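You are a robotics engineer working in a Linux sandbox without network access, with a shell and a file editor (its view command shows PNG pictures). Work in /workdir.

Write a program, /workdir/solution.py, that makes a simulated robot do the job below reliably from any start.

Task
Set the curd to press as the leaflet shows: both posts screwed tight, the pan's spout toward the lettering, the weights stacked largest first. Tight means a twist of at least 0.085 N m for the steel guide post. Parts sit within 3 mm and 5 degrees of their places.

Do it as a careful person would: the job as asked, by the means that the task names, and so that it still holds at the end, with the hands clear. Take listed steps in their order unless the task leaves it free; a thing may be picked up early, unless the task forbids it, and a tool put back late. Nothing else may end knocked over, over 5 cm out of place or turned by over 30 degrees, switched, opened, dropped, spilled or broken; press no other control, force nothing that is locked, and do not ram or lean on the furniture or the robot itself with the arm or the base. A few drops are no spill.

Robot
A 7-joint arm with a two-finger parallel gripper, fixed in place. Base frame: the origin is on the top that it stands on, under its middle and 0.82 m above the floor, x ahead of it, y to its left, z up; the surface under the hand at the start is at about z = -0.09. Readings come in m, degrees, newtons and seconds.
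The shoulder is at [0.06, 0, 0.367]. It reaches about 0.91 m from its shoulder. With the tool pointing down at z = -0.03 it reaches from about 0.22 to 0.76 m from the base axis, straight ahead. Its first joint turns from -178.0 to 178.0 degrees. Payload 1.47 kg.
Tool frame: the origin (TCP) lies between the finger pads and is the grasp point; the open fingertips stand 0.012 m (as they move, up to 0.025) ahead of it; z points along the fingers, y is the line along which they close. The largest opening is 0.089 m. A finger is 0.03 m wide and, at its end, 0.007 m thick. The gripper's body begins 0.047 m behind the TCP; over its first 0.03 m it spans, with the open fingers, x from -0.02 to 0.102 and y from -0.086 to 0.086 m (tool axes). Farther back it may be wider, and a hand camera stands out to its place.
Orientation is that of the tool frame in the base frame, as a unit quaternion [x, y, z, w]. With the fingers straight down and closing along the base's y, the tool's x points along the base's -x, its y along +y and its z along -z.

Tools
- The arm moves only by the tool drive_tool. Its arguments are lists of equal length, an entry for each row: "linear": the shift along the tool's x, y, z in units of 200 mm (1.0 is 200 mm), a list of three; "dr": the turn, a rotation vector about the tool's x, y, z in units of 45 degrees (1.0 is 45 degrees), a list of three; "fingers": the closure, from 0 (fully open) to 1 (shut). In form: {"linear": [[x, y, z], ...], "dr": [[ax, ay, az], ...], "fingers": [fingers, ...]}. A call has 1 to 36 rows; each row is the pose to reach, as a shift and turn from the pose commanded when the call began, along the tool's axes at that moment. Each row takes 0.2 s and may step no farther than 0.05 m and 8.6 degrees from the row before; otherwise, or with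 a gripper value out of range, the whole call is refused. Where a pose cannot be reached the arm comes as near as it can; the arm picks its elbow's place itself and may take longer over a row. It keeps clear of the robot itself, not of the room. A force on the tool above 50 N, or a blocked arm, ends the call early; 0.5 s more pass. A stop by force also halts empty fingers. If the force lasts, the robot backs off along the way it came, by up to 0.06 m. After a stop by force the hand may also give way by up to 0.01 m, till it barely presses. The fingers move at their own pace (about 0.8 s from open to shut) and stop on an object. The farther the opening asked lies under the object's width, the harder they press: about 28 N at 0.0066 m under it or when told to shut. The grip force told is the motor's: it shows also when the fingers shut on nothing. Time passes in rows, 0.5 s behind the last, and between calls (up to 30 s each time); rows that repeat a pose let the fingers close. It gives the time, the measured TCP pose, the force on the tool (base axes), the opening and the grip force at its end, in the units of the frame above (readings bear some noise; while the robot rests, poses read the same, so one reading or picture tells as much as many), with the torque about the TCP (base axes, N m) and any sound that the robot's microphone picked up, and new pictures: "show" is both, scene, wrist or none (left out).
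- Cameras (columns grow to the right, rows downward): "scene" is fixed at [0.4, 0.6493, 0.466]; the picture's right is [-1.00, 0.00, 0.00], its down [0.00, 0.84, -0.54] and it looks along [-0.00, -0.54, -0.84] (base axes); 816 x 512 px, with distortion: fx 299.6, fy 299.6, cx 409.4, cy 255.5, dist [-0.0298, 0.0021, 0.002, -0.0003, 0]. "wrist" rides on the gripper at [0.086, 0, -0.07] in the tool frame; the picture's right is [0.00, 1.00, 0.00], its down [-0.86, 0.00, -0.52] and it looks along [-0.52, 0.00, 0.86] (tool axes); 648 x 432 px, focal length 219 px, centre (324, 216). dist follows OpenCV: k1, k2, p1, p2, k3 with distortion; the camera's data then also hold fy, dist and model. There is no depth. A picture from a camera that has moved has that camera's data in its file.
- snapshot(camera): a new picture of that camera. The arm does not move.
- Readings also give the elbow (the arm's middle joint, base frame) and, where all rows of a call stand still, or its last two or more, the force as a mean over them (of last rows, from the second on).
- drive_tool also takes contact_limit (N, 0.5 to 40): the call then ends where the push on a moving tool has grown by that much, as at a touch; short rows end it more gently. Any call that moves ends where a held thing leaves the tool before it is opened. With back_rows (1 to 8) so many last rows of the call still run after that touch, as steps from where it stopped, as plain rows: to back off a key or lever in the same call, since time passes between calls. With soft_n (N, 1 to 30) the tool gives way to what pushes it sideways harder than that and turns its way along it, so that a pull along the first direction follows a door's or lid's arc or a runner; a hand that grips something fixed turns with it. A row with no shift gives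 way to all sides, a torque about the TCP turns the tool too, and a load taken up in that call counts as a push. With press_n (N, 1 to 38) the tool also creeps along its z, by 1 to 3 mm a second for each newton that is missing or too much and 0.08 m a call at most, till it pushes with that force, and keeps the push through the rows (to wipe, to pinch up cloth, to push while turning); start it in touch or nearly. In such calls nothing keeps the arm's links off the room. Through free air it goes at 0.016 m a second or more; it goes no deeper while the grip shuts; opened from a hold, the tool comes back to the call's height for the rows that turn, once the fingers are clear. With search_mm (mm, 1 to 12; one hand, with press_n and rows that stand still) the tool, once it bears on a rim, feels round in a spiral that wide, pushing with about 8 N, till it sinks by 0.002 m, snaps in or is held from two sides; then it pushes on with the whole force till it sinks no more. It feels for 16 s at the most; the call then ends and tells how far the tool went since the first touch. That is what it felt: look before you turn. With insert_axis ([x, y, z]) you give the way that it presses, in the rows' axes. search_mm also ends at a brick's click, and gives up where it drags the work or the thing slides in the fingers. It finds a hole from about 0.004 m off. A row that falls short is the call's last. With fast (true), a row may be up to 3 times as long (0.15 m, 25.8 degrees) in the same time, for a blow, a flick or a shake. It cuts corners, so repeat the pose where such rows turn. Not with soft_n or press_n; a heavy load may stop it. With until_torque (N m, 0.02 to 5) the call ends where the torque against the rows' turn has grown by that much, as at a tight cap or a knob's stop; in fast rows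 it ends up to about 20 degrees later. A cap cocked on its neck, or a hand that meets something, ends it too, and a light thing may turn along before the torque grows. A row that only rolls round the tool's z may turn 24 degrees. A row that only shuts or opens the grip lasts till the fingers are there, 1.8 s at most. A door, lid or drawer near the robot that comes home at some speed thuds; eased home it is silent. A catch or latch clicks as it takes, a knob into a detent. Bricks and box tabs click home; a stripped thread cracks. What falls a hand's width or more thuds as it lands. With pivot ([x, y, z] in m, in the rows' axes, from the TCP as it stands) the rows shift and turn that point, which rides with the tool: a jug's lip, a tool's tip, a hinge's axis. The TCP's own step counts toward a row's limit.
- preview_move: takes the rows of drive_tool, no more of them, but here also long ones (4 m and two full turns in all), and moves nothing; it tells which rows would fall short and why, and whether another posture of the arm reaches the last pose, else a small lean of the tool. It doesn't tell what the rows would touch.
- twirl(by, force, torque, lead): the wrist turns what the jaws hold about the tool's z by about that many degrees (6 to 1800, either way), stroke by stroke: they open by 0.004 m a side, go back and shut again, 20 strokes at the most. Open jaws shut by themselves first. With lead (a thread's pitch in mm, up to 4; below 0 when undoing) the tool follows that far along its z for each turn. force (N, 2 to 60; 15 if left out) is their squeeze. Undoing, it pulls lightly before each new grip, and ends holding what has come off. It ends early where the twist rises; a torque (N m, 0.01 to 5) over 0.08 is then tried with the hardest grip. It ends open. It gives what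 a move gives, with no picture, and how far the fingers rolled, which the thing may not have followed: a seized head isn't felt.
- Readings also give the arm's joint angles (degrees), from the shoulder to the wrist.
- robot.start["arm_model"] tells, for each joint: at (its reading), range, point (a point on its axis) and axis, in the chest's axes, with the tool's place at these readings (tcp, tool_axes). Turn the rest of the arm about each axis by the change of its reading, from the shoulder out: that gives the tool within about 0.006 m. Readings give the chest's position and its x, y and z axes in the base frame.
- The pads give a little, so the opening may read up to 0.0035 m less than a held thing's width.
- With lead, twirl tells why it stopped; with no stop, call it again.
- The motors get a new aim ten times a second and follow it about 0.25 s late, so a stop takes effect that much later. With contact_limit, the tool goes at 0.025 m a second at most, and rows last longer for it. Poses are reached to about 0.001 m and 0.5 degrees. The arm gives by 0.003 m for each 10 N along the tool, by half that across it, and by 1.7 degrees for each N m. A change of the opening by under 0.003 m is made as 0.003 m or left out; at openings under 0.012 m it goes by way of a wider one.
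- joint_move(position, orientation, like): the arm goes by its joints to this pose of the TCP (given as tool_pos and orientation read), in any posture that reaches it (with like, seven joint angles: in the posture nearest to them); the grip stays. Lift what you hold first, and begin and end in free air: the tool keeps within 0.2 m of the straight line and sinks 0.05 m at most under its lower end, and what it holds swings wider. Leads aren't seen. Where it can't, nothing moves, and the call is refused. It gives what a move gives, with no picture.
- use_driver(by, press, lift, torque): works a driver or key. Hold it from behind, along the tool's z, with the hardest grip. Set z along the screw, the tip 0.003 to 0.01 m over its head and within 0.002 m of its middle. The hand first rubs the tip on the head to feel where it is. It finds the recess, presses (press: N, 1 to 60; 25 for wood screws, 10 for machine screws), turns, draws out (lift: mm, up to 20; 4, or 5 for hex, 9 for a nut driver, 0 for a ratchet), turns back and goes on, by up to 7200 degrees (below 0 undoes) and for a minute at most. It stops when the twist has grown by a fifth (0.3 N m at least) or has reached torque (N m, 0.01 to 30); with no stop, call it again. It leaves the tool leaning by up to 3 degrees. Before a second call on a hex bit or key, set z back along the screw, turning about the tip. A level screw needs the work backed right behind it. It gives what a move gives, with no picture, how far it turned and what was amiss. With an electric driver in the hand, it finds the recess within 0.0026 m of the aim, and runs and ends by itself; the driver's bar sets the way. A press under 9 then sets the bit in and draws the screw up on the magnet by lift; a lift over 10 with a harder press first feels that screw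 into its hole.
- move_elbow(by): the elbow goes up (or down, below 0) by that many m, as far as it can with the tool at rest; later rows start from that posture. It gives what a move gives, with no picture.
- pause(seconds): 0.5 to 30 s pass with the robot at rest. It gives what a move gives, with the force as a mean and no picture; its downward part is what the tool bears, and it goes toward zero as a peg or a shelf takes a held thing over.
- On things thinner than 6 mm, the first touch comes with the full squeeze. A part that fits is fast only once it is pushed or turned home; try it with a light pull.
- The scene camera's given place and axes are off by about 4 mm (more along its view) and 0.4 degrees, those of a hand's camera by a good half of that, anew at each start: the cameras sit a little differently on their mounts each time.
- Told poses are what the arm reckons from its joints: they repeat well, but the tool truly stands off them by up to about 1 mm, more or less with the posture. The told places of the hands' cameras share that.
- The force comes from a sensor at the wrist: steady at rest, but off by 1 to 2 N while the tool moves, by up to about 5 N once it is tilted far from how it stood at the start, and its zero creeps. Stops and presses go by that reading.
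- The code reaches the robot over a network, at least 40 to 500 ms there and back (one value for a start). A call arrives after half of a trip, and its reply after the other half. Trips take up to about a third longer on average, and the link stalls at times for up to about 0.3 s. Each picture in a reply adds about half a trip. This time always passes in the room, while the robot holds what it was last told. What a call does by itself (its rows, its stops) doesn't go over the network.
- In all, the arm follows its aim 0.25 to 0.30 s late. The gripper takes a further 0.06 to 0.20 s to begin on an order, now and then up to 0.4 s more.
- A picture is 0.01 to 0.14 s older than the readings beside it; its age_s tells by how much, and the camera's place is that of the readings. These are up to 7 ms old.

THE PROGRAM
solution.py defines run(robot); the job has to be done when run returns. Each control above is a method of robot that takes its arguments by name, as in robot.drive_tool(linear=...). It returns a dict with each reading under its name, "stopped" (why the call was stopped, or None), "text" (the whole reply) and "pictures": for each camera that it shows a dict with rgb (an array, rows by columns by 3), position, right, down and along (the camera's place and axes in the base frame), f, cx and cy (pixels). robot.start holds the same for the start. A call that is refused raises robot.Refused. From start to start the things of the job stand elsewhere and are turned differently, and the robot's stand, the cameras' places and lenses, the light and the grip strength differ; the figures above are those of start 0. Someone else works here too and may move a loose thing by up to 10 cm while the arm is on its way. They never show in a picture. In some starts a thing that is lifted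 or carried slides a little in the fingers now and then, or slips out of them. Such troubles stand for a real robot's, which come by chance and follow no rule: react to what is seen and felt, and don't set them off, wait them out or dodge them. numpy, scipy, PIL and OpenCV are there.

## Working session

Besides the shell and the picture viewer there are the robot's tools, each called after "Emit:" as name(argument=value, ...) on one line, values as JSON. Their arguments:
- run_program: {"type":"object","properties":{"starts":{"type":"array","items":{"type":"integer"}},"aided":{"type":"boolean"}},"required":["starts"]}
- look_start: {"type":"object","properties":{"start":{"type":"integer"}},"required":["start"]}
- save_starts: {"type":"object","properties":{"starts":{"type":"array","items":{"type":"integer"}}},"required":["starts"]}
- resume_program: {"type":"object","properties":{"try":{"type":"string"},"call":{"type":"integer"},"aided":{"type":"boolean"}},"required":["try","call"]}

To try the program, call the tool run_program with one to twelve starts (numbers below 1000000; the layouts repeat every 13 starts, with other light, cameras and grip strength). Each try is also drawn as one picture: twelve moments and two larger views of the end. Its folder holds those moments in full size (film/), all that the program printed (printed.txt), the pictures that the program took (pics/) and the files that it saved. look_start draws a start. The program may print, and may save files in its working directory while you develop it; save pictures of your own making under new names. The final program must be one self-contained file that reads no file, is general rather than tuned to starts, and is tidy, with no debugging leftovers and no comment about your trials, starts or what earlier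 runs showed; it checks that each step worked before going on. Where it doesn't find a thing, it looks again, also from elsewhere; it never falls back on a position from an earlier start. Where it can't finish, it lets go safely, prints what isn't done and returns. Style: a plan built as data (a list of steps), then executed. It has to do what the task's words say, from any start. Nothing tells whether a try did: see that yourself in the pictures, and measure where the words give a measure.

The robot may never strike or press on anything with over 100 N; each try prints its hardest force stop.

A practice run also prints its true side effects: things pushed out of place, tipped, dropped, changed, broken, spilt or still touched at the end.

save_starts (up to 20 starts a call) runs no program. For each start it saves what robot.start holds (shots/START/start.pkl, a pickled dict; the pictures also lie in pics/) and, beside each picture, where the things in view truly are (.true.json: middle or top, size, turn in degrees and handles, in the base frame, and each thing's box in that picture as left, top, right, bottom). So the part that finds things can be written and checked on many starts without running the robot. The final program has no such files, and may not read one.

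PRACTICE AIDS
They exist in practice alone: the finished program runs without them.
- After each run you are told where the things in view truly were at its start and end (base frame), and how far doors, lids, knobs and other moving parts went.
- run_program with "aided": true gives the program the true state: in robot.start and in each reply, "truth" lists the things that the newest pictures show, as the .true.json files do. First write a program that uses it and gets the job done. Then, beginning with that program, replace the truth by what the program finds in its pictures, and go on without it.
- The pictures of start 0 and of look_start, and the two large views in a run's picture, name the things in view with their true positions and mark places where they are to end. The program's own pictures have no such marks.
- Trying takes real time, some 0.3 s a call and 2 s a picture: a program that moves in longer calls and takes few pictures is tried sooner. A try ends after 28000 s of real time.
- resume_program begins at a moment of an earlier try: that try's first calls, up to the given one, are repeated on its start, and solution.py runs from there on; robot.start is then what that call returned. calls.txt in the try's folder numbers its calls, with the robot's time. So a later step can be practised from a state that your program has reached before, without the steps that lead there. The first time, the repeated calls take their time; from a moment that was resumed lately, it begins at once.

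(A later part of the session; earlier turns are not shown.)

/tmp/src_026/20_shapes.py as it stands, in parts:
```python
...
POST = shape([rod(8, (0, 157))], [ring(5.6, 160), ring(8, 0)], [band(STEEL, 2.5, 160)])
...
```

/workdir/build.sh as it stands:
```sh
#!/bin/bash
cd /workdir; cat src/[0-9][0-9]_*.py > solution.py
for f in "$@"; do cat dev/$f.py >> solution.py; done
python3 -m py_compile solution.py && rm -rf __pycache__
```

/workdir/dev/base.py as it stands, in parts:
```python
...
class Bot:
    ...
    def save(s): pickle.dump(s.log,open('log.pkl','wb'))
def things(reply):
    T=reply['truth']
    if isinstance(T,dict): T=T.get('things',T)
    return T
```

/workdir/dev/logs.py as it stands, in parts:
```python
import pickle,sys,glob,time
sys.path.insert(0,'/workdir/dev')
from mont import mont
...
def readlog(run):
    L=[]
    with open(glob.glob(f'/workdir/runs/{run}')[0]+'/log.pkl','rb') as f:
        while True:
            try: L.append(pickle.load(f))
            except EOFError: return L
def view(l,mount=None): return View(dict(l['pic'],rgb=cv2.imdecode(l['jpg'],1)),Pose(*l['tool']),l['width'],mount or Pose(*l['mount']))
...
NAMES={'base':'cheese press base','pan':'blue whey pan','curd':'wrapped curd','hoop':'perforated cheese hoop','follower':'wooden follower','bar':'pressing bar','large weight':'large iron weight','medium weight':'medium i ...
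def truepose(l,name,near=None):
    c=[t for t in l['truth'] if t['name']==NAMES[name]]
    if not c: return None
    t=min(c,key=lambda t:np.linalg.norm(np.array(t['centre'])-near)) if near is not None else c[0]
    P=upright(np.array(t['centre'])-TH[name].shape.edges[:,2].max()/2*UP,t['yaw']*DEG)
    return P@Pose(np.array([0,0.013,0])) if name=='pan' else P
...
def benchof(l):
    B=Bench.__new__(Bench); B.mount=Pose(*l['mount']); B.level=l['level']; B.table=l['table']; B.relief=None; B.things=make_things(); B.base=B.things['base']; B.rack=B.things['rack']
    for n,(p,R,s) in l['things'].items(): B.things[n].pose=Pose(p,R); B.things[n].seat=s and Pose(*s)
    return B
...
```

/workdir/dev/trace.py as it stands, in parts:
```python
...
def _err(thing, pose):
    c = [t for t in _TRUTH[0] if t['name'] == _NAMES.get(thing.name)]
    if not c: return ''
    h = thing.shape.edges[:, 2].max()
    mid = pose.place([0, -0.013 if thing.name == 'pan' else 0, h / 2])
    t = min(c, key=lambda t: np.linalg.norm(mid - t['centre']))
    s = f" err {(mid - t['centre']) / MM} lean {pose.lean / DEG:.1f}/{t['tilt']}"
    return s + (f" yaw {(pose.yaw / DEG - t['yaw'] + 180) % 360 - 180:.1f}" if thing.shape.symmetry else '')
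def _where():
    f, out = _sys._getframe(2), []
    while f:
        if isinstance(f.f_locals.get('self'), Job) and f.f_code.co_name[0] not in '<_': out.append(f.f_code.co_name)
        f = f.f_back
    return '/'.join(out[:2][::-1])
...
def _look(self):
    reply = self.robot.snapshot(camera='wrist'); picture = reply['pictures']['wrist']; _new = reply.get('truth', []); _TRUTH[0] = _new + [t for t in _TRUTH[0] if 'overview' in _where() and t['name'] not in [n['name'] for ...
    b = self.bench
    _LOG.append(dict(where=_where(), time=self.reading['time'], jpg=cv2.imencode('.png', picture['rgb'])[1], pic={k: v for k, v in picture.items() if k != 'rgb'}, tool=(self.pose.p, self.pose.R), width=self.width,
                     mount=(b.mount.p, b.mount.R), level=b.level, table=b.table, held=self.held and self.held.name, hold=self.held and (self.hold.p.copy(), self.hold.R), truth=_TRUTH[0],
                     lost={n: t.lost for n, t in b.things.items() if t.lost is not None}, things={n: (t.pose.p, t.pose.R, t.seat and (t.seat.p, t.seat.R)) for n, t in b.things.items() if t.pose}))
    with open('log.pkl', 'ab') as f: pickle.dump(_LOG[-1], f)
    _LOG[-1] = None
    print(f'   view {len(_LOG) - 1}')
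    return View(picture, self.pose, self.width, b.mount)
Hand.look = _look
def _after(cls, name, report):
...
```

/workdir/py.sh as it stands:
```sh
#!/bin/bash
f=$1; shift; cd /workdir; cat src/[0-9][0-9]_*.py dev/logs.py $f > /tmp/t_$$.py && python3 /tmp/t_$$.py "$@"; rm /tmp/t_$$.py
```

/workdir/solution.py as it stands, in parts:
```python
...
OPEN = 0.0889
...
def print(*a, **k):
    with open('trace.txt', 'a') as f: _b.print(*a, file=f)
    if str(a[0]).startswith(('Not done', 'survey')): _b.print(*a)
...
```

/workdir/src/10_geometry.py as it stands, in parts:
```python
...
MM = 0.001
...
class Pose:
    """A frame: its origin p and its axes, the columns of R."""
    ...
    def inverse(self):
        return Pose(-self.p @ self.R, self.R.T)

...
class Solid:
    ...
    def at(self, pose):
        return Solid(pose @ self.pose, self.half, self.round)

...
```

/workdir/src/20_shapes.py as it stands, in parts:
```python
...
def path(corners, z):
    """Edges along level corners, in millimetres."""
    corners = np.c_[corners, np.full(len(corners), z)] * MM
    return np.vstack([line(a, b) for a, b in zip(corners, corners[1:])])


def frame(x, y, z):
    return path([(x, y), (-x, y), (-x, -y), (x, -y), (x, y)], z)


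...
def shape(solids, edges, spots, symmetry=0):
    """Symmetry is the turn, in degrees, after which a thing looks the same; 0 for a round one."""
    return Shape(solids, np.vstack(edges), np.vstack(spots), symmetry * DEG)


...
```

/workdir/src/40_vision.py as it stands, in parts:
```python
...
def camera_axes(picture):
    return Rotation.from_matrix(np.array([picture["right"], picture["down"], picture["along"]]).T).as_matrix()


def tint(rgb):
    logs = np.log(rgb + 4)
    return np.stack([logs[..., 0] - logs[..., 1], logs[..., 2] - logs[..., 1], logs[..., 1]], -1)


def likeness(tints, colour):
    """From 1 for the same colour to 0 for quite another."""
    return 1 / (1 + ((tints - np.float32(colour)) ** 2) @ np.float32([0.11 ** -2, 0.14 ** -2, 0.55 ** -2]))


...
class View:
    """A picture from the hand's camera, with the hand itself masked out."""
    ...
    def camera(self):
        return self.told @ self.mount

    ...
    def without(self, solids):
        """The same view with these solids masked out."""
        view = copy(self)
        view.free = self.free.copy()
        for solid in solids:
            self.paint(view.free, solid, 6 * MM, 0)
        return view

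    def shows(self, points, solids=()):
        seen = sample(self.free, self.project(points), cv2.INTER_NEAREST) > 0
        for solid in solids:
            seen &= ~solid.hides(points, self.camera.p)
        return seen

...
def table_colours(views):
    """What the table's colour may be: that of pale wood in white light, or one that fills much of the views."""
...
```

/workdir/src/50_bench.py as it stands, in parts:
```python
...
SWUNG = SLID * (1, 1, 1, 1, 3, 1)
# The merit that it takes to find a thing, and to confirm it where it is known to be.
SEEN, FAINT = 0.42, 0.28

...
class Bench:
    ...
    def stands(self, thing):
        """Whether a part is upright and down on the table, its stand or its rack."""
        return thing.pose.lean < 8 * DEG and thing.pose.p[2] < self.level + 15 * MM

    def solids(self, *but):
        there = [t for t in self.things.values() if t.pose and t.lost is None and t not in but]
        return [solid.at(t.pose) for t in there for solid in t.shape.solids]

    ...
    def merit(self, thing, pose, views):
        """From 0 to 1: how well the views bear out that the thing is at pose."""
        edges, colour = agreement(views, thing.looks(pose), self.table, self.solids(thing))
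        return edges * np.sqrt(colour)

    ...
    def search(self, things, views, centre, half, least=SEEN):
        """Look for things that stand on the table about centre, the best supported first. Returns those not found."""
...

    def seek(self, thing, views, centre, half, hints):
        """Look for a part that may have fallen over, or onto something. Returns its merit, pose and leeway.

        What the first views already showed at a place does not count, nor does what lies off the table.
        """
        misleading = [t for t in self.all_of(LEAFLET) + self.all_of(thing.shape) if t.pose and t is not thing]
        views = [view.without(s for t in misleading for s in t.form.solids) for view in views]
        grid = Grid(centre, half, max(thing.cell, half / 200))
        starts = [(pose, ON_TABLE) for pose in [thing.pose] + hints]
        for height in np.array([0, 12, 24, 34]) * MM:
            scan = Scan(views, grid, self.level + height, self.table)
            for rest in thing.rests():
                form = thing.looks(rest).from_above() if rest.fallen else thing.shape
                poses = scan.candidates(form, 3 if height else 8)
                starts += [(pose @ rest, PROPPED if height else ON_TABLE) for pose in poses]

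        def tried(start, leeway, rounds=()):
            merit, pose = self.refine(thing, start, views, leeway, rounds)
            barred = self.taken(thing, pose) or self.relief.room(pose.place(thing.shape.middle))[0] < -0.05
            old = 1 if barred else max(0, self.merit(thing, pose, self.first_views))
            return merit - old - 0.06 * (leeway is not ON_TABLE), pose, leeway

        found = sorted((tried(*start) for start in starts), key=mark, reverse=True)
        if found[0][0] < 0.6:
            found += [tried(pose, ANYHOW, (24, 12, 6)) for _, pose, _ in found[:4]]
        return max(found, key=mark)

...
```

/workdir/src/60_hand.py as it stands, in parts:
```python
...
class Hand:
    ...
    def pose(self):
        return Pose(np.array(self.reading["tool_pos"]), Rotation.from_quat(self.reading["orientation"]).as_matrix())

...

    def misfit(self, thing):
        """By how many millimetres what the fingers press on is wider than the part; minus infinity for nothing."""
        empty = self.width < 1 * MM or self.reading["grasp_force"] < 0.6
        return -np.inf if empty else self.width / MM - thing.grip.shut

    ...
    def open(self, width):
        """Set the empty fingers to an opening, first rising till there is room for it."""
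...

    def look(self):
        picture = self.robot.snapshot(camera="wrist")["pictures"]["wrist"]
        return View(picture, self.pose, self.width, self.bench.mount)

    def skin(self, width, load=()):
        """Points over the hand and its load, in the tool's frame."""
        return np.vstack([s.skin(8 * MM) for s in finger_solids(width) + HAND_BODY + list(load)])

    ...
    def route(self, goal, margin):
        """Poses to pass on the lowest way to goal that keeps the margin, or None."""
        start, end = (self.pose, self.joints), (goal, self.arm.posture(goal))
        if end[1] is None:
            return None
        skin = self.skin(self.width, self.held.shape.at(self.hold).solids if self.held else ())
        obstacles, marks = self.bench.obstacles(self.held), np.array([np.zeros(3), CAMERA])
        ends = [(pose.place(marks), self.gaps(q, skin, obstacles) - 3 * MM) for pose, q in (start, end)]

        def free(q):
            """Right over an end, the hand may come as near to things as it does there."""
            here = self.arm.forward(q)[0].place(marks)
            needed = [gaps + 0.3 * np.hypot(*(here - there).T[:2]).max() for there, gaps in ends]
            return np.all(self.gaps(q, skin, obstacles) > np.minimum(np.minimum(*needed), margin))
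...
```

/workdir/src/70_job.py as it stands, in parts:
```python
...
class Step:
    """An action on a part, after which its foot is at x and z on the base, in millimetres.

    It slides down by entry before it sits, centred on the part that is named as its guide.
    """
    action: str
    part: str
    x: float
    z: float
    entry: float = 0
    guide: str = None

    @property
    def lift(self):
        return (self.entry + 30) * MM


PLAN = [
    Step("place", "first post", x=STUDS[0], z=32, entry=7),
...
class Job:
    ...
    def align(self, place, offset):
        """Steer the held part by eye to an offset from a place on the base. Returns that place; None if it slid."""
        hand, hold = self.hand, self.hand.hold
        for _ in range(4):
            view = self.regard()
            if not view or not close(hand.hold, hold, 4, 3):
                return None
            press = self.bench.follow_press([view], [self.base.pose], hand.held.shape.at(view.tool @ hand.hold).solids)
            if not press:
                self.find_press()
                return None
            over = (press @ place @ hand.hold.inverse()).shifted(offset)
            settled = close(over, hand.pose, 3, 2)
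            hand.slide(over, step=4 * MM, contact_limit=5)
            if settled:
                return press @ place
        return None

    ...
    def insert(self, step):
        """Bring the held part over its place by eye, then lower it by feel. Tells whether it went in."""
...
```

View /tmp/a.png

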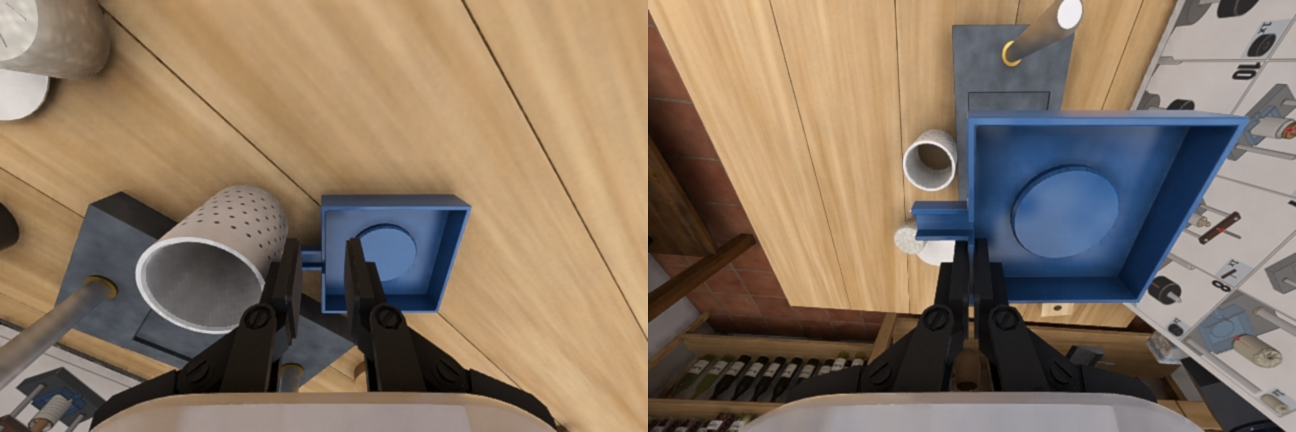

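```bash
cd /workdir && grep -E " (444\.[0-9]|447\.4|477\.[0-9]|485\.3) s" runs/032_start158/calls.txt; cat src/[0-9][0-9]_*.py > solution.py && cat >> solution.py <<'E'


def run(robot):
    np.set_printoptions(precision=2, suppress=True, linewidth=200)
    r = robot.start
    closure = 1.0 if r["width"] < 0.01 else 1 - r["width"] / OPEN
    def down(by, n, **k):
        return robot.drive_tool(linear=[[0, 0, by * (i + 1) / n / 0.2] for i in range(n)], dr=[[0, 0, 0]] * n, fingers=[closure] * n, show="none", **k)
    down(-0.006, 3)
    a = robot.pause(seconds=1)
    down(0.02, 20, contact_limit=3)
    for k in range(3):
        down(0.0012, 2)
        b = robot.pause(seconds=1)
        R = Rotation.from_quat(b["orientation"]).as_matrix()
        F, T = (R.T @ (np.array(b[n]) - a[n]) for n in ("force", "ft_torque"))
        print(np.array(b["tool_pos"]) * 1000, "F", F, "T", T, "nearest point of line", np.cross(F, T) / (F @ F) * 1000)
    robot.snapshot(camera="scene"); robot.snapshot(camera="wrist")
    down(-0.02, 5)
E
python3 -m py_compile solution.py; rm -rf __pycache__
```

```text
130 444.0 s drive_tool
131 444.5 s snapshot
132 447.4 s drive_tool
145 477.3 s joint_move
146 477.5 s snapshot
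147 485.3 s drive_tool
```

Emit:
resume_program(try="032_start158", call=132)

```text
start 158: the program ran to its end; ended at 465 s after 12 calls; force stops 0; side effects: none; picture: runs/034_start158/film.png
truly, at the start (base frame, m): cheese press base middle [0.524, 0.24, -0.07], turned 142.0 degrees; blue whey pan middle [0.753, 0.35, -0.079], turned -136.0 degrees; wrapped curd middle [0.487, 0.45, -0.066], turned 50.0 degrees; perforated cheese hoop middle [0.585, 0.383, -0.055], turned 129.0 degrees; wooden follower middle [0.681, 0.139, -0.062], turned 17.0 degrees; pressing bar middle [0.601, -0.052, -0.04], turned 46.0 degrees; large iron weight middle [0.36, 0.338, -0.076], turned -69.0 degrees; medium iron weight middle [0.298, 0.476, -0.079], turned 7.0 degrees; small iron weight middle [0.743, 0.025, -0.079], turned -3.0 degrees; steel guide post middle [0.23, 0.313, -0.002], turned 147.0 degrees; steel guide post middle [0.179, 0.346, -0.002], turned 147.0 degrees; leaflet middle [0.342, 0.06, 0.043], turned 135.0 degrees; sock middle [0.245, -0.288, 0.005], its own corners (two of the hem, then the upper outer ends) [[0.436, -0.262, 0.007], [0.239, -0.198, 0.002], [0.063, -0.372, 0.003], [0.125, -0.424, 0.003]], the middle of its top edge [0.291, -0.265, 0.002], 100% lying open; leaflet middle [0.707, -0.354, 0.043], turned 135.0 degrees; folded blue t-shirt middle [0.497, -0.488, 0.03], turned 46.0 degrees; folded red t-shirt middle [0.496, -0.48, 0.01], turned 44.0 degrees
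truly, at the end (base frame, m): cheese press base middle [0.524, 0.239, -0.07], turned 142.0 degrees; blue whey pan middle [0.654, 0.306, -0.079], turned -90.0 degrees; wrapped curd middle [0.487, 0.45, -0.066], turned 50.0 degrees; perforated cheese hoop middle [0.559, 0.332, -0.055], turned 88.0 degrees; wooden follower middle [0.681, 0.139, -0.062], turned 17.0 degrees; pressing bar middle [0.601, -0.052, -0.04], turned 46.0 degrees; large iron weight middle [0.36, 0.338, -0.076], turned -69.0 degrees; medium iron weight middle [0.298, 0.476, -0.079], turned 7.0 degrees; steel guide post middle [0.591, 0.187, 0.017], turned 51.0 degrees; steel guide post middle [0.457, 0.291, 0.017], turned 115.0 degrees; curd stand middle [0.431, 0.448, -0.087], turned 103.0 degrees; leaflet middle [0.342, 0.06, 0.043], turned 135.0 degrees; drilled post rest middle [0.204, 0.329, -0.072], turned 147.0 degrees
[620.9 332.7 -39.1] F [-0.06  1.1  -2.52] T [0.11 0.03 0.  ] nearest point of line [  9.86 -36.88 -16.32]
[621.5 332.9 -39.9] F [-0.21  1.   -3.13] T [ 0.08  0.02 -0.01] nearest point of line [  4.51 -23.79  -7.87]
[621.9 333.1 -40.4] F [-0.51  1.1  -4.27] T [ 0.15  0.05 -0.02] nearest point of line [  9.8  -33.47  -9.77]
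```

Emit:
resume_program(try="032_start158", call=147)

```text
start 158: the program ran to its end; ended at 502 s after 12 calls; force stops 0; side effects: cp pan is still touched; picture: runs/035_start158/film.png
truly, at the start (base frame, m): cheese press base middle [0.524, 0.24, -0.07], turned 142.0 degrees; blue whey pan middle [0.753, 0.35, -0.079], turned -136.0 degrees; wrapped curd middle [0.487, 0.45, -0.066], turned 50.0 degrees; perforated cheese hoop middle [0.585, 0.383, -0.055], turned 129.0 degrees; wooden follower middle [0.681, 0.139, -0.062], turned 17.0 degrees; pressing bar middle [0.601, -0.052, -0.04], turned 46.0 degrees; large iron weight middle [0.36, 0.338, -0.076], turned -69.0 degrees; medium iron weight middle [0.298, 0.476, -0.079], turned 7.0 degrees; small iron weight middle [0.743, 0.025, -0.079], turned -3.0 degrees; steel guide post middle [0.23, 0.313, -0.002], turned 147.0 degrees; steel guide post middle [0.179, 0.346, -0.002], turned 147.0 degrees; leaflet middle [0.342, 0.06, 0.043], turned 135.0 degrees; sock middle [0.245, -0.288, 0.005], its own corners (two of the hem, then the upper outer ends) [[0.436, -0.262, 0.007], [0.239, -0.198, 0.002], [0.063, -0.372, 0.003], [0.125, -0.424, 0.003]], the middle of its top edge [0.291, -0.265, 0.002], 100% lying open; leaflet middle [0.707, -0.354, 0.043], turned 135.0 degrees; folded blue t-shirt middle [0.497, -0.488, 0.03], turned 46.0 degrees; folded red t-shirt middle [0.496, -0.48, 0.01], turned 44.0 degrees
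truly, at the end (base frame, m): cheese press base middle [0.524, 0.239, -0.07], turned 142.0 degrees; blue whey pan middle [0.531, 0.249, 0.001], turned 142.0 degrees; wrapped curd middle [0.487, 0.45, -0.066], turned 50.0 degrees; perforated cheese hoop middle [0.562, 0.331, -0.055], turned 88.0 degrees; wooden follower middle [0.681, 0.139, -0.062], turned 17.0 degrees; large iron weight middle [0.36, 0.338, -0.076], turned -69.0 degrees; medium iron weight middle [0.298, 0.476, -0.079], turned 7.0 degrees; small iron weight middle [0.743, 0.025, -0.079], turned -3.0 degrees; steel guide post middle [0.591, 0.187, 0.017], turned 51.0 degrees; steel guide post middle [0.457, 0.292, 0.017], turned 115.0 degrees; curd stand middle [0.431, 0.448, -0.087], turned 103.0 degrees; leaflet middle [0.342, 0.06, 0.043], turned 135.0 degrees; drilled post rest middle [0.204, 0.329, -0.072], turned 147.0 degrees
[532.  292.2   6.2] F [ 0.07 -0.43 -3.4 ] T [0.04 0.07 0.  ] nearest point of line [ 19.94 -12.13   1.93]
[532.  293.    5.8] F [-0.37  0.29 -5.2 ] T [0.11 0.11 0.  ] nearest point of line [ 20.04 -20.76  -2.57]
[531.9 292.9   5.6] F [-0.1  -0.04 -6.3 ] T [0.14 0.14 0.  ] nearest point of line [ 22.84 -22.25  -0.2 ]
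```

```bash
cd /workdir && cat > /tmp/moved.py <<'E'
for d in sorted(glob.glob('/workdir/runs/02[3-9]*/log.pkl')+glob.glob('/workdir/runs/03[0-2]*/log.pkl')):
    run=d.split('/')[-2]; L=readlog(run); last={}; touched=set()
    for i,l in enumerate(L):
        if l['held']: touched.add(NAMES[l['held']])
        for t in l['truth']:
            n=t['name']
            if n in touched or n in ('steel guide post','leaflet'): continue
            c=np.array(t['centre'])
            if n in last and np.linalg.norm((c-last[n][0])[:2])>0.012 and abs(c[2]-last[n][0][2])<0.01:
                nxt=next((m['held'] for m in L[i:] if m['held']),None)
                print(run,n,'moved',round(np.linalg.norm(c-last[n][0])*1000),'between',last[n][1],l['time'],l['where'],'next held:',nxt,'' if NAMES.get(nxt)==n else '<<<< OTHER')
            last[n]=(c,l['time'])
E
./py.sh /tmp/moved.py | cut -c1-170
```

```text
023_start54 medium iron weight moved 69 between 866.0 870.2 take/reach_for next held: medium weight 
023_start73 large iron weight moved 87 between 698.9 703.4 take/reach_for next held: large weight 
023_start80 wooden follower moved 75 between 556.8 560.5 take/reach_for next held: follower 
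024_start60 medium iron weight moved 15 between 734.6 746.7 overview/views_from next held: None <<<< OTHER
024_start60 drilled post rest moved 16 between 734.6 746.7 overview/views_from next held: None <<<< OTHER
027_start132 small iron weight moved 82 between 750.5 753.9 take/reach_for next held: small weight 
027_start135 wooden follower moved 98 between 502.5 506.2 take/reach_for next held: follower 
027_start137 blue whey pan moved 58 between 373.4 377.3 take/reach_for next held: pan 
027_start141 wooden follower moved 83 between 558.5 562.0 take/reach_for next held: follower 
030_start154 large iron weight moved 85 between 965.6 969.3 take/reach_for next held: large weight 
030_start156 curd stand moved 29 between 1314.8 1327.7 overview/views_from next held: large weight <<<< OTHER
030_start164 large iron weight moved 60 between 598.4 602.0 take/reach_for next held: large weight 
030_start164 large iron weight moved 15 between 602.0 608.3 take/reach_for next held: large weight 
032_start156 perforated cheese hoop moved 79 between 486.5 490.1 take/reach_for next held: hoop 
032_start157 wooden follower moved 76 between 541.0 545.0 take/reach_for next held: follower 
032_start158 perforated cheese hoop moved 61 between 29.4 46.5 close_view/views_from next held: first post <<<< OTHER
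032_start158 perforated cheese hoop moved 28 between 412.4 414.9 carry/regard next held: pan <<<< OTHER
```

```bash
cd /workdir && cat > /tmp/watch.py <<'E'
from multiprocessing import Pool
def one(run):
    L=readlog(run); out=[]
    k=[j for j,m in enumerate(L) if 'close_view' in m['where']][0]
    for i in range(k,len(L)):
        l=L[i]; B=benchof(l); v=view(l)
        for n,p in l.get('lost',{}).items(): B.things[n].lost=p
        held=B.things.get(l['held'])
        if held: v=v.without(held.shape.at(Pose(*l['tool'])@Pose(*l['hold'])).solids)
        for t in B.things.values():
            if not t.grip or t.shape is POST or t is held or t.lost is not None or not B.stands(t): continue
            form=t.form; shown=v.shows(form.edges[:,:3],B.solids(t,held)).mean(); dist=np.linalg.norm(form.middle-v.camera.p)
            T=truepose(l,t.name)
            if shown>0.5: out.append((run,i,t.name,shown,dist,B.merit(t,t.pose,[v]),np.linalg.norm((T.p-t.pose.p)[:2]) if T else np.nan))
    return out
runs=[d.split('/')[-2] for d in sorted(glob.glob('/workdir/runs/027*/log.pkl')+glob.glob('/workdir/runs/032*/log.pkl')+glob.glob('/workdir/runs/023_start72/log.pkl')) if '169' not in d]
with Pool(2) as p: R=sum(p.map(one,runs),[])
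pickle.dump(R,open('/tmp/watch.pkl','wb'))
A=np.array([r[3:] for r in R]); print(len(A))
for lo,hi in ((0.5,0.7),(0.7,0.9),(0.9,1.01)):
  for d0,d1 in ((0,0.25),(0.25,0.35),(0.35,0.45),(0.45,0.6),(0.6,2)):
    s=(A[:,0]>=lo)&(A[:,0]<hi)&(A[:,1]>=d0)&(A[:,1]<d1); good=s&~(A[:,3]>0.012); bad=s&(A[:,3]>0.012)
    print(lo,d0,'n',good.sum(),'pct',np.percentile(A[good,2],[1,5,20,50]) if good.any() else '','moved',bad.sum(),np.percentile(A[bad,2],[50,90,100]) if bad.any() else '')
E
time ./py.sh /tmp/watch.py
```

```text
4841
0.5 0 n 101 pct [0.   0.   0.21 0.52] moved 10 [-0.02  0.01  0.06]
0.5 0.25 n 234 pct [0.   0.   0.43 0.61] moved 0 
0.5 0.35 n 220 pct [0.   0.   0.43 0.59] moved 0 
0.5 0.45 n 151 pct [0.   0.24 0.38 0.52] moved 0 
0.5 0.6 n 51 pct [0.15 0.21 0.25 0.34] moved 0 
0.7 0 n 127 pct [0.   0.32 0.55 0.66] moved 0 
0.7 0.25 n 193 pct [0.   0.   0.46 0.65] moved 4 [-0.01  0.    0.  ]
0.7 0.35 n 247 pct [0.   0.   0.46 0.62] moved 0 
0.7 0.45 n 157 pct [0.   0.   0.44 0.58] moved 0 
0.7 0.6 n 53 pct [0.2  0.22 0.28 0.4 ] moved 0 
0.9 0 n 595 pct [0.27 0.4  0.56 0.71] moved 10 [-0.    0.01  0.01]
0.9 0.25 n 991 pct [0.27 0.43 0.6  0.72] moved 8 [0.   0.01 0.02]
0.9 0.35 n 994 pct [0.3  0.38 0.56 0.69] moved 1 [0.01 0.01 0.01]
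0.9 0.45 n 618 pct [0.29 0.39 0.54 0.62] moved 4 [0.04 0.05 0.06]
0.9 0.6 n 72 pct [0.25 0.27 0.34 0.51] moved 0 
real	0m30.553s
user	0m57.295s
sys	0m0.807s
```

```bash
cd /workdir && cat > /tmp/e6.py <<'E'
import sys,re; sys.path.insert(0,'/workdir/dev'); from ed import sub
sub('50_bench.py','''    def seek(self, thing''','''    def follow_parts(self, view, held):
        """Where a view shows bare table in the place of a loose part, look for the part round about."""
        for thing in self.things.values():
            if thing.grip and thing.pose and thing.lost is None and thing is not held and thing.shape is not POST \\
                    and self.stands(thing) and view.shows(thing.form.edges[:, :3], self.solids(thing)).mean() > 0.9 \\
                    and self.merit(thing, thing.pose, [view]) < GONE:
                self.search([thing], [view], thing.pose.p, 0.14)

    def seek(self, thing''')
sub('50_bench.py','''# The merit that it takes to find a thing, and to confirm it where it is known to be.
SEEN, FAINT = 0.42, 0.28''','''# The merit that it takes to find a thing, to confirm it where it is known to be, and below which it is not there.
SEEN, FAINT, GONE = 0.42, 0.28, 0.12''')
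sub('60_hand.py','''    def look(self):
        picture = self.robot.snapshot(camera="wrist")["pictures"]["wrist"]
        return View(picture, self.pose, self.width, self.bench.mount)
''','''    def look(self):
        """Take a picture, and note the loose parts that it shows to have been moved."""
        view = View(self.robot.snapshot(camera="wrist")["pictures"]["wrist"], self.pose, self.width, self.bench.mount)
        self.bench.follow_parts(view.without(solid.at(self.pose) for solid in self.load), self.held)
        return view
''')
sub('60_hand.py','''    def misfit(self''','''    @property
    def load(self):
        """The solids of the held part, in the tool's frame."""
        return self.held.shape.at(self.hold).solids if self.held else []

    def misfit(self''')
sub('60_hand.py','''self.skin(self.width, self.held.shape.at(self.hold).solids if self.held else ())''','''self.skin(self.width, self.load)''')
sub('70_job.py','''hand.held.shape.at(view.tool @ hand.hold).solids)''','''[solid.at(view.tool) for solid in hand.load])''')
s=open('/workdir/dev/trace.py').read()
s=s.replace('''    return View(picture, self.pose, self.width, b.mount)
''','''    view = View(picture, self.pose, self.width, b.mount); before = {n: t.pose for n, t in b.things.items()}
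    b.follow_parts(view.without(solid.at(self.pose) for solid in self.load), self.held)
    for n, t in b.things.items():
        if t.pose is not before[n]: print(f'INJECT? followed {n} by {np.linalg.norm(t.pose.p - before[n].p) / MM:.0f} in {_where()}' + _err(t, t.pose))
    return view
''')
open('/workdir/dev/trace.py','w').write(s)
E
python3 /tmp/e6.py; cat > /tmp/watch2.py <<'E'
from multiprocessing import Pool
def one(run):
    L=readlog(run); out=[]; n=0
    K=[j for j,m in enumerate(L) if 'close_view' in m['where']]
    for i in range(K[0] if K else 0,len(L) if K else 0):
        l=L[i]; B=benchof(l); v=view(l)
        for nm,p in l.get('lost',{}).items(): B.things[nm].lost=p
        held=B.things.get(l['held'])
        if held: v=v.without(held.shape.at(Pose(*l['tool'])@Pose(*l['hold'])).solids)
        before={k:t.pose for k,t in B.things.items()}; calls=[]; inner=B.search
        B.search=lambda *a:(calls.append(a[0][0].name),inner(*a))[1]
        B.follow_parts(v,held)
        for k in calls:
            t=B.things[k]; T=truepose(l,k)
            out.append(f"{run} {i} {l['where']} {k} "+('not found' if t.pose is before[k] else f"moved {np.linalg.norm(t.pose.p-before[k].p)*1000:.0f}")+(f" err {np.linalg.norm((T.p-t.pose.p)[:2])*1000:.1f}" if T else ' no truth'))
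    return out
runs=[d.split('/')[-2] for d in sorted(glob.glob('/workdir/runs/027*/log.pkl')+glob.glob('/workdir/runs/032*/log.pkl')+glob.glob('/workdir/runs/023*/log.pkl'))]
with Pool(2) as p: R=sum(p.map(one,runs),[])
print(len(R)); print('\n'.join(R[:70]))
E
time ./py.sh /tmp/watch2.py; awk 'length>120' src/*.py
```

```text
26
023_start54 107 take/reach_for medium weight moved 69 err 0.5
023_start73 80 take/reach_for large weight moved 86 err 1.1
023_start80 68 take/reach_for follower moved 75 err 0.3
027_start132 106 take/reach_for small weight moved 82 err 0.5
027_start135 62 take/reach_for follower moved 99 err 0.4
027_start137 35 take/reach_for pan moved 55 err 3.3
027_start141 68 take/reach_for follower not found err 83.6
032_start156 53 take/reach_for hoop moved 79 err 0.3
032_start157 62 take/reach_for follower moved 76 err 0.9
032_start158 9 close_view/views_from hoop moved 61 err 1.2
032_start158 12 close_view/views_from hoop moved 61 err 1.3
032_start158 14 take/reach_for hoop moved 61 err 1.0
032_start158 15 take/reach_for hoop moved 61 err 0.9
032_start158 16 take/regard hoop moved 61 err 1.3
032_start158 17 carry/regard hoop moved 62 err 0.4
032_start158 18 carry/regard hoop moved 62 err 0.6
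032_start158 19 carry/regard hoop moved 61 err 1.2
032_start158 20 align/regard hoop moved 61 err 1.2
032_start158 21 align/regard hoop moved 62 err 0.9
032_start158 22 place/withdraw hoop moved 61 err 0.9
032_start158 23 tighten/withdraw hoop moved 61 err 1.0
032_start158 33 tighten/withdraw hoop moved 62 err 0.6
032_start158 40 take/reach_for hoop moved 56 err 0.5
032_start158 41 take/reach_for hoop moved 57 err 0.7
032_start158 45 carry/regard hoop moved 58 err 0.3
032_start158 68 take/reach_for hoop moved 50 err 0.2
real	0m44.548s
user	1m19.829s
sys	0m1.201s
```

Emit:
save_starts(starts=[920,921,922,923,924,925,926,927,928,929,930,931,932,933,934,935,936,937,938,939])

```text
shots/920: start.pkl, pics/000_scene.true.json, pics/000_wrist.true.json
shots/921: start.pkl, pics/000_scene.true.json, pics/000_wrist.true.json
shots/922: start.pkl, pics/000_scene.true.json, pics/000_wrist.true.json
shots/923: start.pkl, pics/000_scene.true.json, pics/000_wrist.true.json
shots/924: start.pkl, pics/000_scene.true.json, pics/000_wrist.true.json
shots/925: start.pkl, pics/000_scene.true.json, pics/000_wrist.true.json
shots/926: start.pkl, pics/000_scene.true.json, pics/000_wrist.true.json
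shots/927: start.pkl, pics/000_scene.true.json, pics/000_wrist.true.json
shots/928: start.pkl, pics/000_scene.true.json, pics/000_wrist.true.json
shots/929: start.pkl, pics/000_scene.true.json, pics/000_wrist.true.json
shots/930: start.pkl, pics/000_scene.true.json, pics/000_wrist.true.json
shots/931: start.pkl, pics/000_scene.true.json, pics/000_wrist.true.json
shots/932: start.pkl, pics/000_scene.true.json, pics/000_wrist.true.json
shots/933: start.pkl, pics/000_scene.true.json, pics/000_wrist.true.json
shots/934: start.pkl, pics/000_scene.true.json, pics/000_wrist.true.json
shots/935: start.pkl, pics/000_scene.true.json, pics/000_wrist.true.json
shots/936: start.pkl, pics/000_scene.true.json, pics/000_wrist.true.json
shots/937: start.pkl, pics/000_scene.true.json, pics/000_wrist.true.json
shots/938: start.pkl, pics/000_scene.true.json, pics/000_wrist.true.json
shots/939: start.pkl, pics/000_scene.true.json, pics/000_wrist.true.json
```

Emit:
save_starts(starts=[940,941,942,943,944,945,946,947,948,949,950,951,952,953,954,955,956,957,958,959])

```text
shots/940: start.pkl, pics/000_scene.true.json, pics/000_wrist.true.json
shots/941: start.pkl, pics/000_scene.true.json, pics/000_wrist.true.json
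shots/942: start.pkl, pics/000_scene.true.json, pics/000_wrist.true.json
shots/943: start.pkl, pics/000_scene.true.json, pics/000_wrist.true.json
shots/944: start.pkl, pics/000_scene.true.json, pics/000_wrist.true.json
shots/945: start.pkl, pics/000_scene.true.json, pics/000_wrist.true.json
shots/946: start.pkl, pics/000_scene.true.json, pics/000_wrist.true.json
shots/947: start.pkl, pics/000_scene.true.json, pics/000_wrist.true.json
shots/948: start.pkl, pics/000_scene.true.json, pics/000_wrist.true.json
shots/949: start.pkl, pics/000_scene.true.json, pics/000_wrist.true.json
shots/950: start.pkl, pics/000_scene.true.json, pics/000_wrist.true.json
shots/951: start.pkl, pics/000_scene.true.json, pics/000_wrist.true.json
shots/952: start.pkl, pics/000_scene.true.json, pics/000_wrist.true.json
shots/953: start.pkl, pics/000_scene.true.json, pics/000_wrist.true.json
shots/954: start.pkl, pics/000_scene.true.json, pics/000_wrist.true.json
shots/955: start.pkl, pics/000_scene.true.json, pics/000_wrist.true.json
shots/956: start.pkl, pics/000_scene.true.json, pics/000_wrist.true.json
shots/957: start.pkl, pics/000_scene.true.json, pics/000_wrist.true.json
shots/958: start.pkl, pics/000_scene.true.json, pics/000_wrist.true.json
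shots/959: start.pkl, pics/000_scene.true.json, pics/000_wrist.true.json
```

Emit:
save_starts(starts=[960,961,962,963,964,965,966,967,968,969,970,971,972,973,974,975,976,977,978,979])

```text
shots/960: start.pkl, pics/000_scene.true.json, pics/000_wrist.true.json
shots/961: start.pkl, pics/000_scene.true.json, pics/000_wrist.true.json
shots/962: start.pkl, pics/000_scene.true.json, pics/000_wrist.true.json
shots/963: start.pkl, pics/000_scene.true.json, pics/000_wrist.true.json
shots/964: start.pkl, pics/000_scene.true.json, pics/000_wrist.true.json
shots/965: start.pkl, pics/000_scene.true.json, pics/000_wrist.true.json
shots/966: start.pkl, pics/000_scene.true.json, pics/000_wrist.true.json
shots/967: start.pkl, pics/000_scene.true.json, pics/000_wrist.true.json
shots/968: start.pkl, pics/000_scene.true.json, pics/000_wrist.true.json
shots/969: start.pkl, pics/000_scene.true.json, pics/000_wrist.true.json
shots/970: start.pkl, pics/000_scene.true.json, pics/000_wrist.true.json
shots/971: start.pkl, pics/000_scene.true.json, pics/000_wrist.true.json
shots/972: start.pkl, pics/000_scene.true.json, pics/000_wrist.true.json
shots/973: start.pkl, pics/000_scene.true.json, pics/000_wrist.true.json
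shots/974: start.pkl, pics/000_scene.true.json, pics/000_wrist.true.json
shots/975: start.pkl, pics/000_scene.true.json, pics/000_wrist.true.json
shots/976: start.pkl, pics/000_scene.true.json, pics/000_wrist.true.json
shots/977: start.pkl, pics/000_scene.true.json, pics/000_wrist.true.json
shots/978: start.pkl, pics/000_scene.true.json, pics/000_wrist.true.json
shots/979: start.pkl, pics/000_scene.true.json, pics/000_wrist.true.json
```

Emit:
save_starts(starts=[980,981,982,983,984,985,986,987,988,989,990,991,992,993,994,995,996,997,998,999])

```text
shots/980: start.pkl, pics/000_scene.true.json, pics/000_wrist.true.json
shots/981: start.pkl, pics/000_scene.true.json, pics/000_wrist.true.json
shots/982: start.pkl, pics/000_scene.true.json, pics/000_wrist.true.json
shots/983: start.pkl, pics/000_scene.true.json, pics/000_wrist.true.json
shots/984: start.pkl, pics/000_scene.true.json, pics/000_wrist.true.json
shots/985: start.pkl, pics/000_scene.true.json, pics/000_wrist.true.json
shots/986: start.pkl, pics/000_scene.true.json, pics/000_wrist.true.json
shots/987: start.pkl, pics/000_scene.true.json, pics/000_wrist.true.json
shots/988: start.pkl, pics/000_scene.true.json, pics/000_wrist.true.json
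shots/989: start.pkl, pics/000_scene.true.json, pics/000_wrist.true.json
shots/990: start.pkl, pics/000_scene.true.json, pics/000_wrist.true.json
shots/991: start.pkl, pics/000_scene.true.json, pics/000_wrist.true.json
shots/992: start.pkl, pics/000_scene.true.json, pics/000_wrist.true.json
shots/993: start.pkl, pics/000_scene.true.json, pics/000_wrist.true.json
shots/994: start.pkl, pics/000_scene.true.json, pics/000_wrist.true.json
shots/995: start.pkl, pics/000_scene.true.json, pics/000_wrist.true.json
shots/996: start.pkl, pics/000_scene.true.json, pics/000_wrist.true.json
shots/997: start.pkl, pics/000_scene.true.json, pics/000_wrist.true.json
shots/998: start.pkl, pics/000_scene.true.json, pics/000_wrist.true.json
shots/999: start.pkl, pics/000_scene.true.json, pics/000_wrist.true.json
```

Emit:
save_starts(starts=[1000,1001,1002,1003,1004,1005,1006,1007,1008,1009,1010,1011,1012,1013,1014,1015,1016,1017,1018,1019])

```text
shots/1000: start.pkl, pics/000_scene.true.json, pics/000_wrist.true.json
shots/1001: start.pkl, pics/000_scene.true.json, pics/000_wrist.true.json
shots/1002: start.pkl, pics/000_scene.true.json, pics/000_wrist.true.json
shots/1003: start.pkl, pics/000_scene.true.json, pics/000_wrist.true.json
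shots/1004: start.pkl, pics/000_scene.true.json, pics/000_wrist.true.json
shots/1005: start.pkl, pics/000_scene.true.json, pics/000_wrist.true.json
shots/1006: start.pkl, pics/000_scene.true.json, pics/000_wrist.true.json
shots/1007: start.pkl, pics/000_scene.true.json, pics/000_wrist.true.json
shots/1008: start.pkl, pics/000_scene.true.json, pics/000_wrist.true.json
shots/1009: start.pkl, pics/000_scene.true.json, pics/000_wrist.true.json
shots/1010: start.pkl, pics/000_scene.true.json, pics/000_wrist.true.json
shots/1011: start.pkl, pics/000_scene.true.json, pics/000_wrist.true.json
shots/1012: start.pkl, pics/000_scene.true.json, pics/000_wrist.true.json
shots/1013: start.pkl, pics/000_scene.true.json, pics/000_wrist.true.json
shots/1014: start.pkl, pics/000_scene.true.json, pics/000_wrist.true.json
shots/1015: start.pkl, pics/000_scene.true.json, pics/000_wrist.true.json
shots/1016: start.pkl, pics/000_scene.true.json, pics/000_wrist.true.json
shots/1017: start.pkl, pics/000_scene.true.json, pics/000_wrist.true.json
shots/1018: start.pkl, pics/000_scene.true.json, pics/000_wrist.true.json
shots/1019: start.pkl, pics/000_scene.true.json, pics/000_wrist.true.json
```

Emit:
save_starts(starts=[1020,1021,1022,1023,1024,1025,1026,1027,1028,1029,1030,1031,1032,1033,1034,1035,1036,1037,1038,1039])

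```text
shots/1020: start.pkl, pics/000_scene.true.json, pics/000_wrist.true.json
shots/1021: start.pkl, pics/000_scene.true.json, pics/000_wrist.true.json
shots/1022: start.pkl, pics/000_scene.true.json, pics/000_wrist.true.json
shots/1023: start.pkl, pics/000_scene.true.json, pics/000_wrist.true.json
shots/1024: start.pkl, pics/000_scene.true.json, pics/000_wrist.true.json
shots/1025: start.pkl, pics/000_scene.true.json, pics/000_wrist.true.json
shots/1026: start.pkl, pics/000_scene.true.json, pics/000_wrist.true.json
shots/1027: start.pkl, pics/000_scene.true.json, pics/000_wrist.true.json
shots/1028: start.pkl, pics/000_scene.true.json, pics/000_wrist.true.json
shots/1029: start.pkl, pics/000_scene.true.json, pics/000_wrist.true.json
shots/1030: start.pkl, pics/000_scene.true.json, pics/000_wrist.true.json
shots/1031: start.pkl, pics/000_scene.true.json, pics/000_wrist.true.json
shots/1032: start.pkl, pics/000_scene.true.json, pics/000_wrist.true.json
shots/1033: start.pkl, pics/000_scene.true.json, pics/000_wrist.true.json
shots/1034: start.pkl, pics/000_scene.true.json, pics/000_wrist.true.json
shots/1035: start.pkl, pics/000_scene.true.json, pics/000_wrist.true.json
shots/1036: start.pkl, pics/000_scene.true.json, pics/000_wrist.true.json
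shots/1037: start.pkl, pics/000_scene.true.json, pics/000_wrist.true.json
shots/1038: start.pkl, pics/000_scene.true.json, pics/000_wrist.true.json
shots/1039: start.pkl, pics/000_scene.true.json, pics/000_wrist.true.json
```

Emit:
save_starts(starts=[1040,1041,1042,1043,1044,1045,1046,1047,1048,1049,1050,1051,1052,1053,1054,1055,1056,1057,1058,1059])

```text
shots/1040: start.pkl, pics/000_scene.true.json, pics/000_wrist.true.json
shots/1041: start.pkl, pics/000_scene.true.json, pics/000_wrist.true.json
shots/1042: start.pkl, pics/000_scene.true.json, pics/000_wrist.true.json
shots/1043: start.pkl, pics/000_scene.true.json, pics/000_wrist.true.json
shots/1044: start.pkl, pics/000_scene.true.json, pics/000_wrist.true.json
shots/1045: start.pkl, pics/000_scene.true.json, pics/000_wrist.true.json
shots/1046: start.pkl, pics/000_scene.true.json, pics/000_wrist.true.json
shots/1047: start.pkl, pics/000_scene.true.json, pics/000_wrist.true.json
shots/1048: start.pkl, pics/000_scene.true.json, pics/000_wrist.true.json
shots/1049: start.pkl, pics/000_scene.true.json, pics/000_wrist.true.json
shots/1050: start.pkl, pics/000_scene.true.json, pics/000_wrist.true.json
shots/1051: start.pkl, pics/000_scene.true.json, pics/000_wrist.true.json
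shots/1052: start.pkl, pics/000_scene.true.json, pics/000_wrist.true.json
shots/1053: start.pkl, pics/000_scene.true.json, pics/000_wrist.true.json
shots/1054: start.pkl, pics/000_scene.true.json, pics/000_wrist.true.json
shots/1055: start.pkl, pics/000_scene.true.json, pics/000_wrist.true.json
shots/1056: start.pkl, pics/000_scene.true.json, pics/000_wrist.true.json
shots/1057: start.pkl, pics/000_scene.true.json, pics/000_wrist.true.json
shots/1058: start.pkl, pics/000_scene.true.json, pics/000_wrist.true.json
shots/1059: start.pkl, pics/000_scene.true.json, pics/000_wrist.true.json
```

```bash
cd /workdir; cat > /tmp/ext.py <<'E'
from PIL import Image
import json
rows={}
for d in sorted(glob.glob('/workdir/shots/*/start.pkl')):
    n=int(d.split('/')[-2]); s=pickle.load(open(d,'rb')); p=s['pictures']['wrist']; im=p['rgb'].astype(np.float32)
    tool=Pose(np.array(s['tool_pos']),Rotation.from_quat(s['orientation']).as_matrix()); cam=Pose(np.array(p['position']),camera_axes(p)); m=tool.inverse()@cam
    v=View(p,tool,0.0889,Pose(np.zeros(3))); v.told=cam
    tr=json.load(open(d.replace('start.pkl','pics/000_wrist.true.json'))); tr=tr if isinstance(tr,list) else tr.get('things',tr)
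    C=table_colours([v]); w=max(C,key=lambda c:likeness(c*(1,1,0),(0.165,-0.4,0))+0.5*(c[2]-5))
    g=cv2.cvtColor(im,cv2.COLOR_RGB2GRAY); wood=ndimage.binary_erosion((likeness(tint(v.image),w)>0.5)&(v.free>0),iterations=3)
    hp=g-cv2.medianBlur(g,3); noise=np.mean(np.abs(hp[wood])) if wood.any() else 0
    g1=np.hypot(*np.gradient(cv2.GaussianBlur(g,(0,0),0.5))); g2=np.hypot(*np.gradient(cv2.GaussianBlur(g,(0,0),2))); e=g2>np.percentile(g2,98); sharp=np.percentile(g1[e],90)/np.percentile(g2[e],90)
    rows[n]=np.r_[w,(im[...,0][wood]>250).mean() if wood.any() else 0,noise,sharp,m.p*1000,np.degrees(np.arctan2(-m.R[0,2],m.R[2,2])),np.degrees(m.R[1,2]),p['f']]
K=np.array(list(rows)); A=np.array(list(rows.values())); print(len(K))
for j,name in enumerate('rg bg lum clip noise sharp mx my mz pitch yaw f'.split()):
    o=np.argsort(A[:,j]); print(name.ljust(6),f'{np.median(A[:,j]):.2f} low',[(int(K[i]),round(float(A[i,j]),2)) for i in o[:4]],'high',[(int(K[i]),round(float(A[i,j]),2)) for i in o[-4:]])
E
./py.sh /tmp/ext.py
```

```text
227
rg     0.17 low [(1055, 0.07), (1032, 0.1), (930, 0.11), (1009, 0.11)] high [(70, 0.25), (914, 0.25), (951, 0.27), (1012, 0.31)]
bg     -0.36 low [(1012, -0.44), (1052, -0.43), (1018, -0.43), (77, -0.42)] high [(986, -0.26), (1036, -0.26), (973, -0.25), (930, -0.25)]
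lum    5.19 low [(1052, 4.87), (12, 4.87), (1054, 4.93), (1048, 4.94)] high [(54, 5.4), (912, 5.4), (964, 5.4), (80, 5.4)]
clip   0.00 low [(1, 0.0), (1000, 0.0), (1009, 0.0), (1008, 0.0)] high [(54, 0.64), (1051, 0.7), (1004, 0.73), (912, 0.93)]
noise  1.21 low [(949, 0.48), (1020, 0.52), (953, 0.53), (936, 0.56)] high [(962, 2.42), (1042, 2.44), (1036, 2.59), (1032, 2.68)]
sharp  2.40 low [(1043, 1.8), (935, 1.86), (931, 1.86), (904, 1.87)] high [(1031, 3.24), (914, 3.38), (1033, 3.4), (982, 3.41)]
mx     85.70 low [(17, 84.56), (955, 84.6), (901, 84.7), (1039, 84.7)] high [(1011, 86.7), (1030, 86.7), (928, 87.1), (912, 87.1)]
my     0.00 low [(917, -1.24), (916, -1.1), (10, -1.1), (1041, -1.1)] high [(912, 1.0), (93, 1.01), (940, 1.04), (64, 1.1)]
mz     -70.00 low [(927, -70.57), (953, -70.5), (933, -70.5), (1020, -70.4)] high [(73, -69.53), (1015, -69.5), (942, -69.4), (912, -69.3)]
pitch  31.13 low [(974, 30.97), (929, 30.97), (25, 30.98), (63, 31.01)] high [(928, 31.27), (71, 31.27), (977, 31.29), (913, 31.3)]
yaw    0.00 low [(949, -0.17), (912, -0.17), (116, -0.17), (77, -0.15)] high [(917, 0.13), (1015, 0.13), (84, 0.14), (964, 0.14)]
f      219.40 low [(0, 219.4), (1, 219.4), (10, 219.4), (1000, 219.4)] high [(996, 219.4), (997, 219.4), (998, 219.4), (999, 219.4)]
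```

```bash
cd /workdir && ./build.sh trace && cat > /tmp/m.py <<'E'
from PIL import Image
K=[912,1004,1012,1055,1052,1032,1036,1043,935,982,986,1054]
ims=[cv2.putText(cv2.resize(pickle.load(open(f'/workdir/shots/{k}/start.pkl','rb'))['pictures']['wrist']['rgb'],(324,216)),str(k),(3,14),0,0.5,(255,0,0)) for k in K]
Image.fromarray(np.vstack([np.hstack(ims[i:i+4]) for i in (0,4,8)])).save('/tmp/a.png')
E
./py.sh /tmp/m.py
```

```text
(no output)
```

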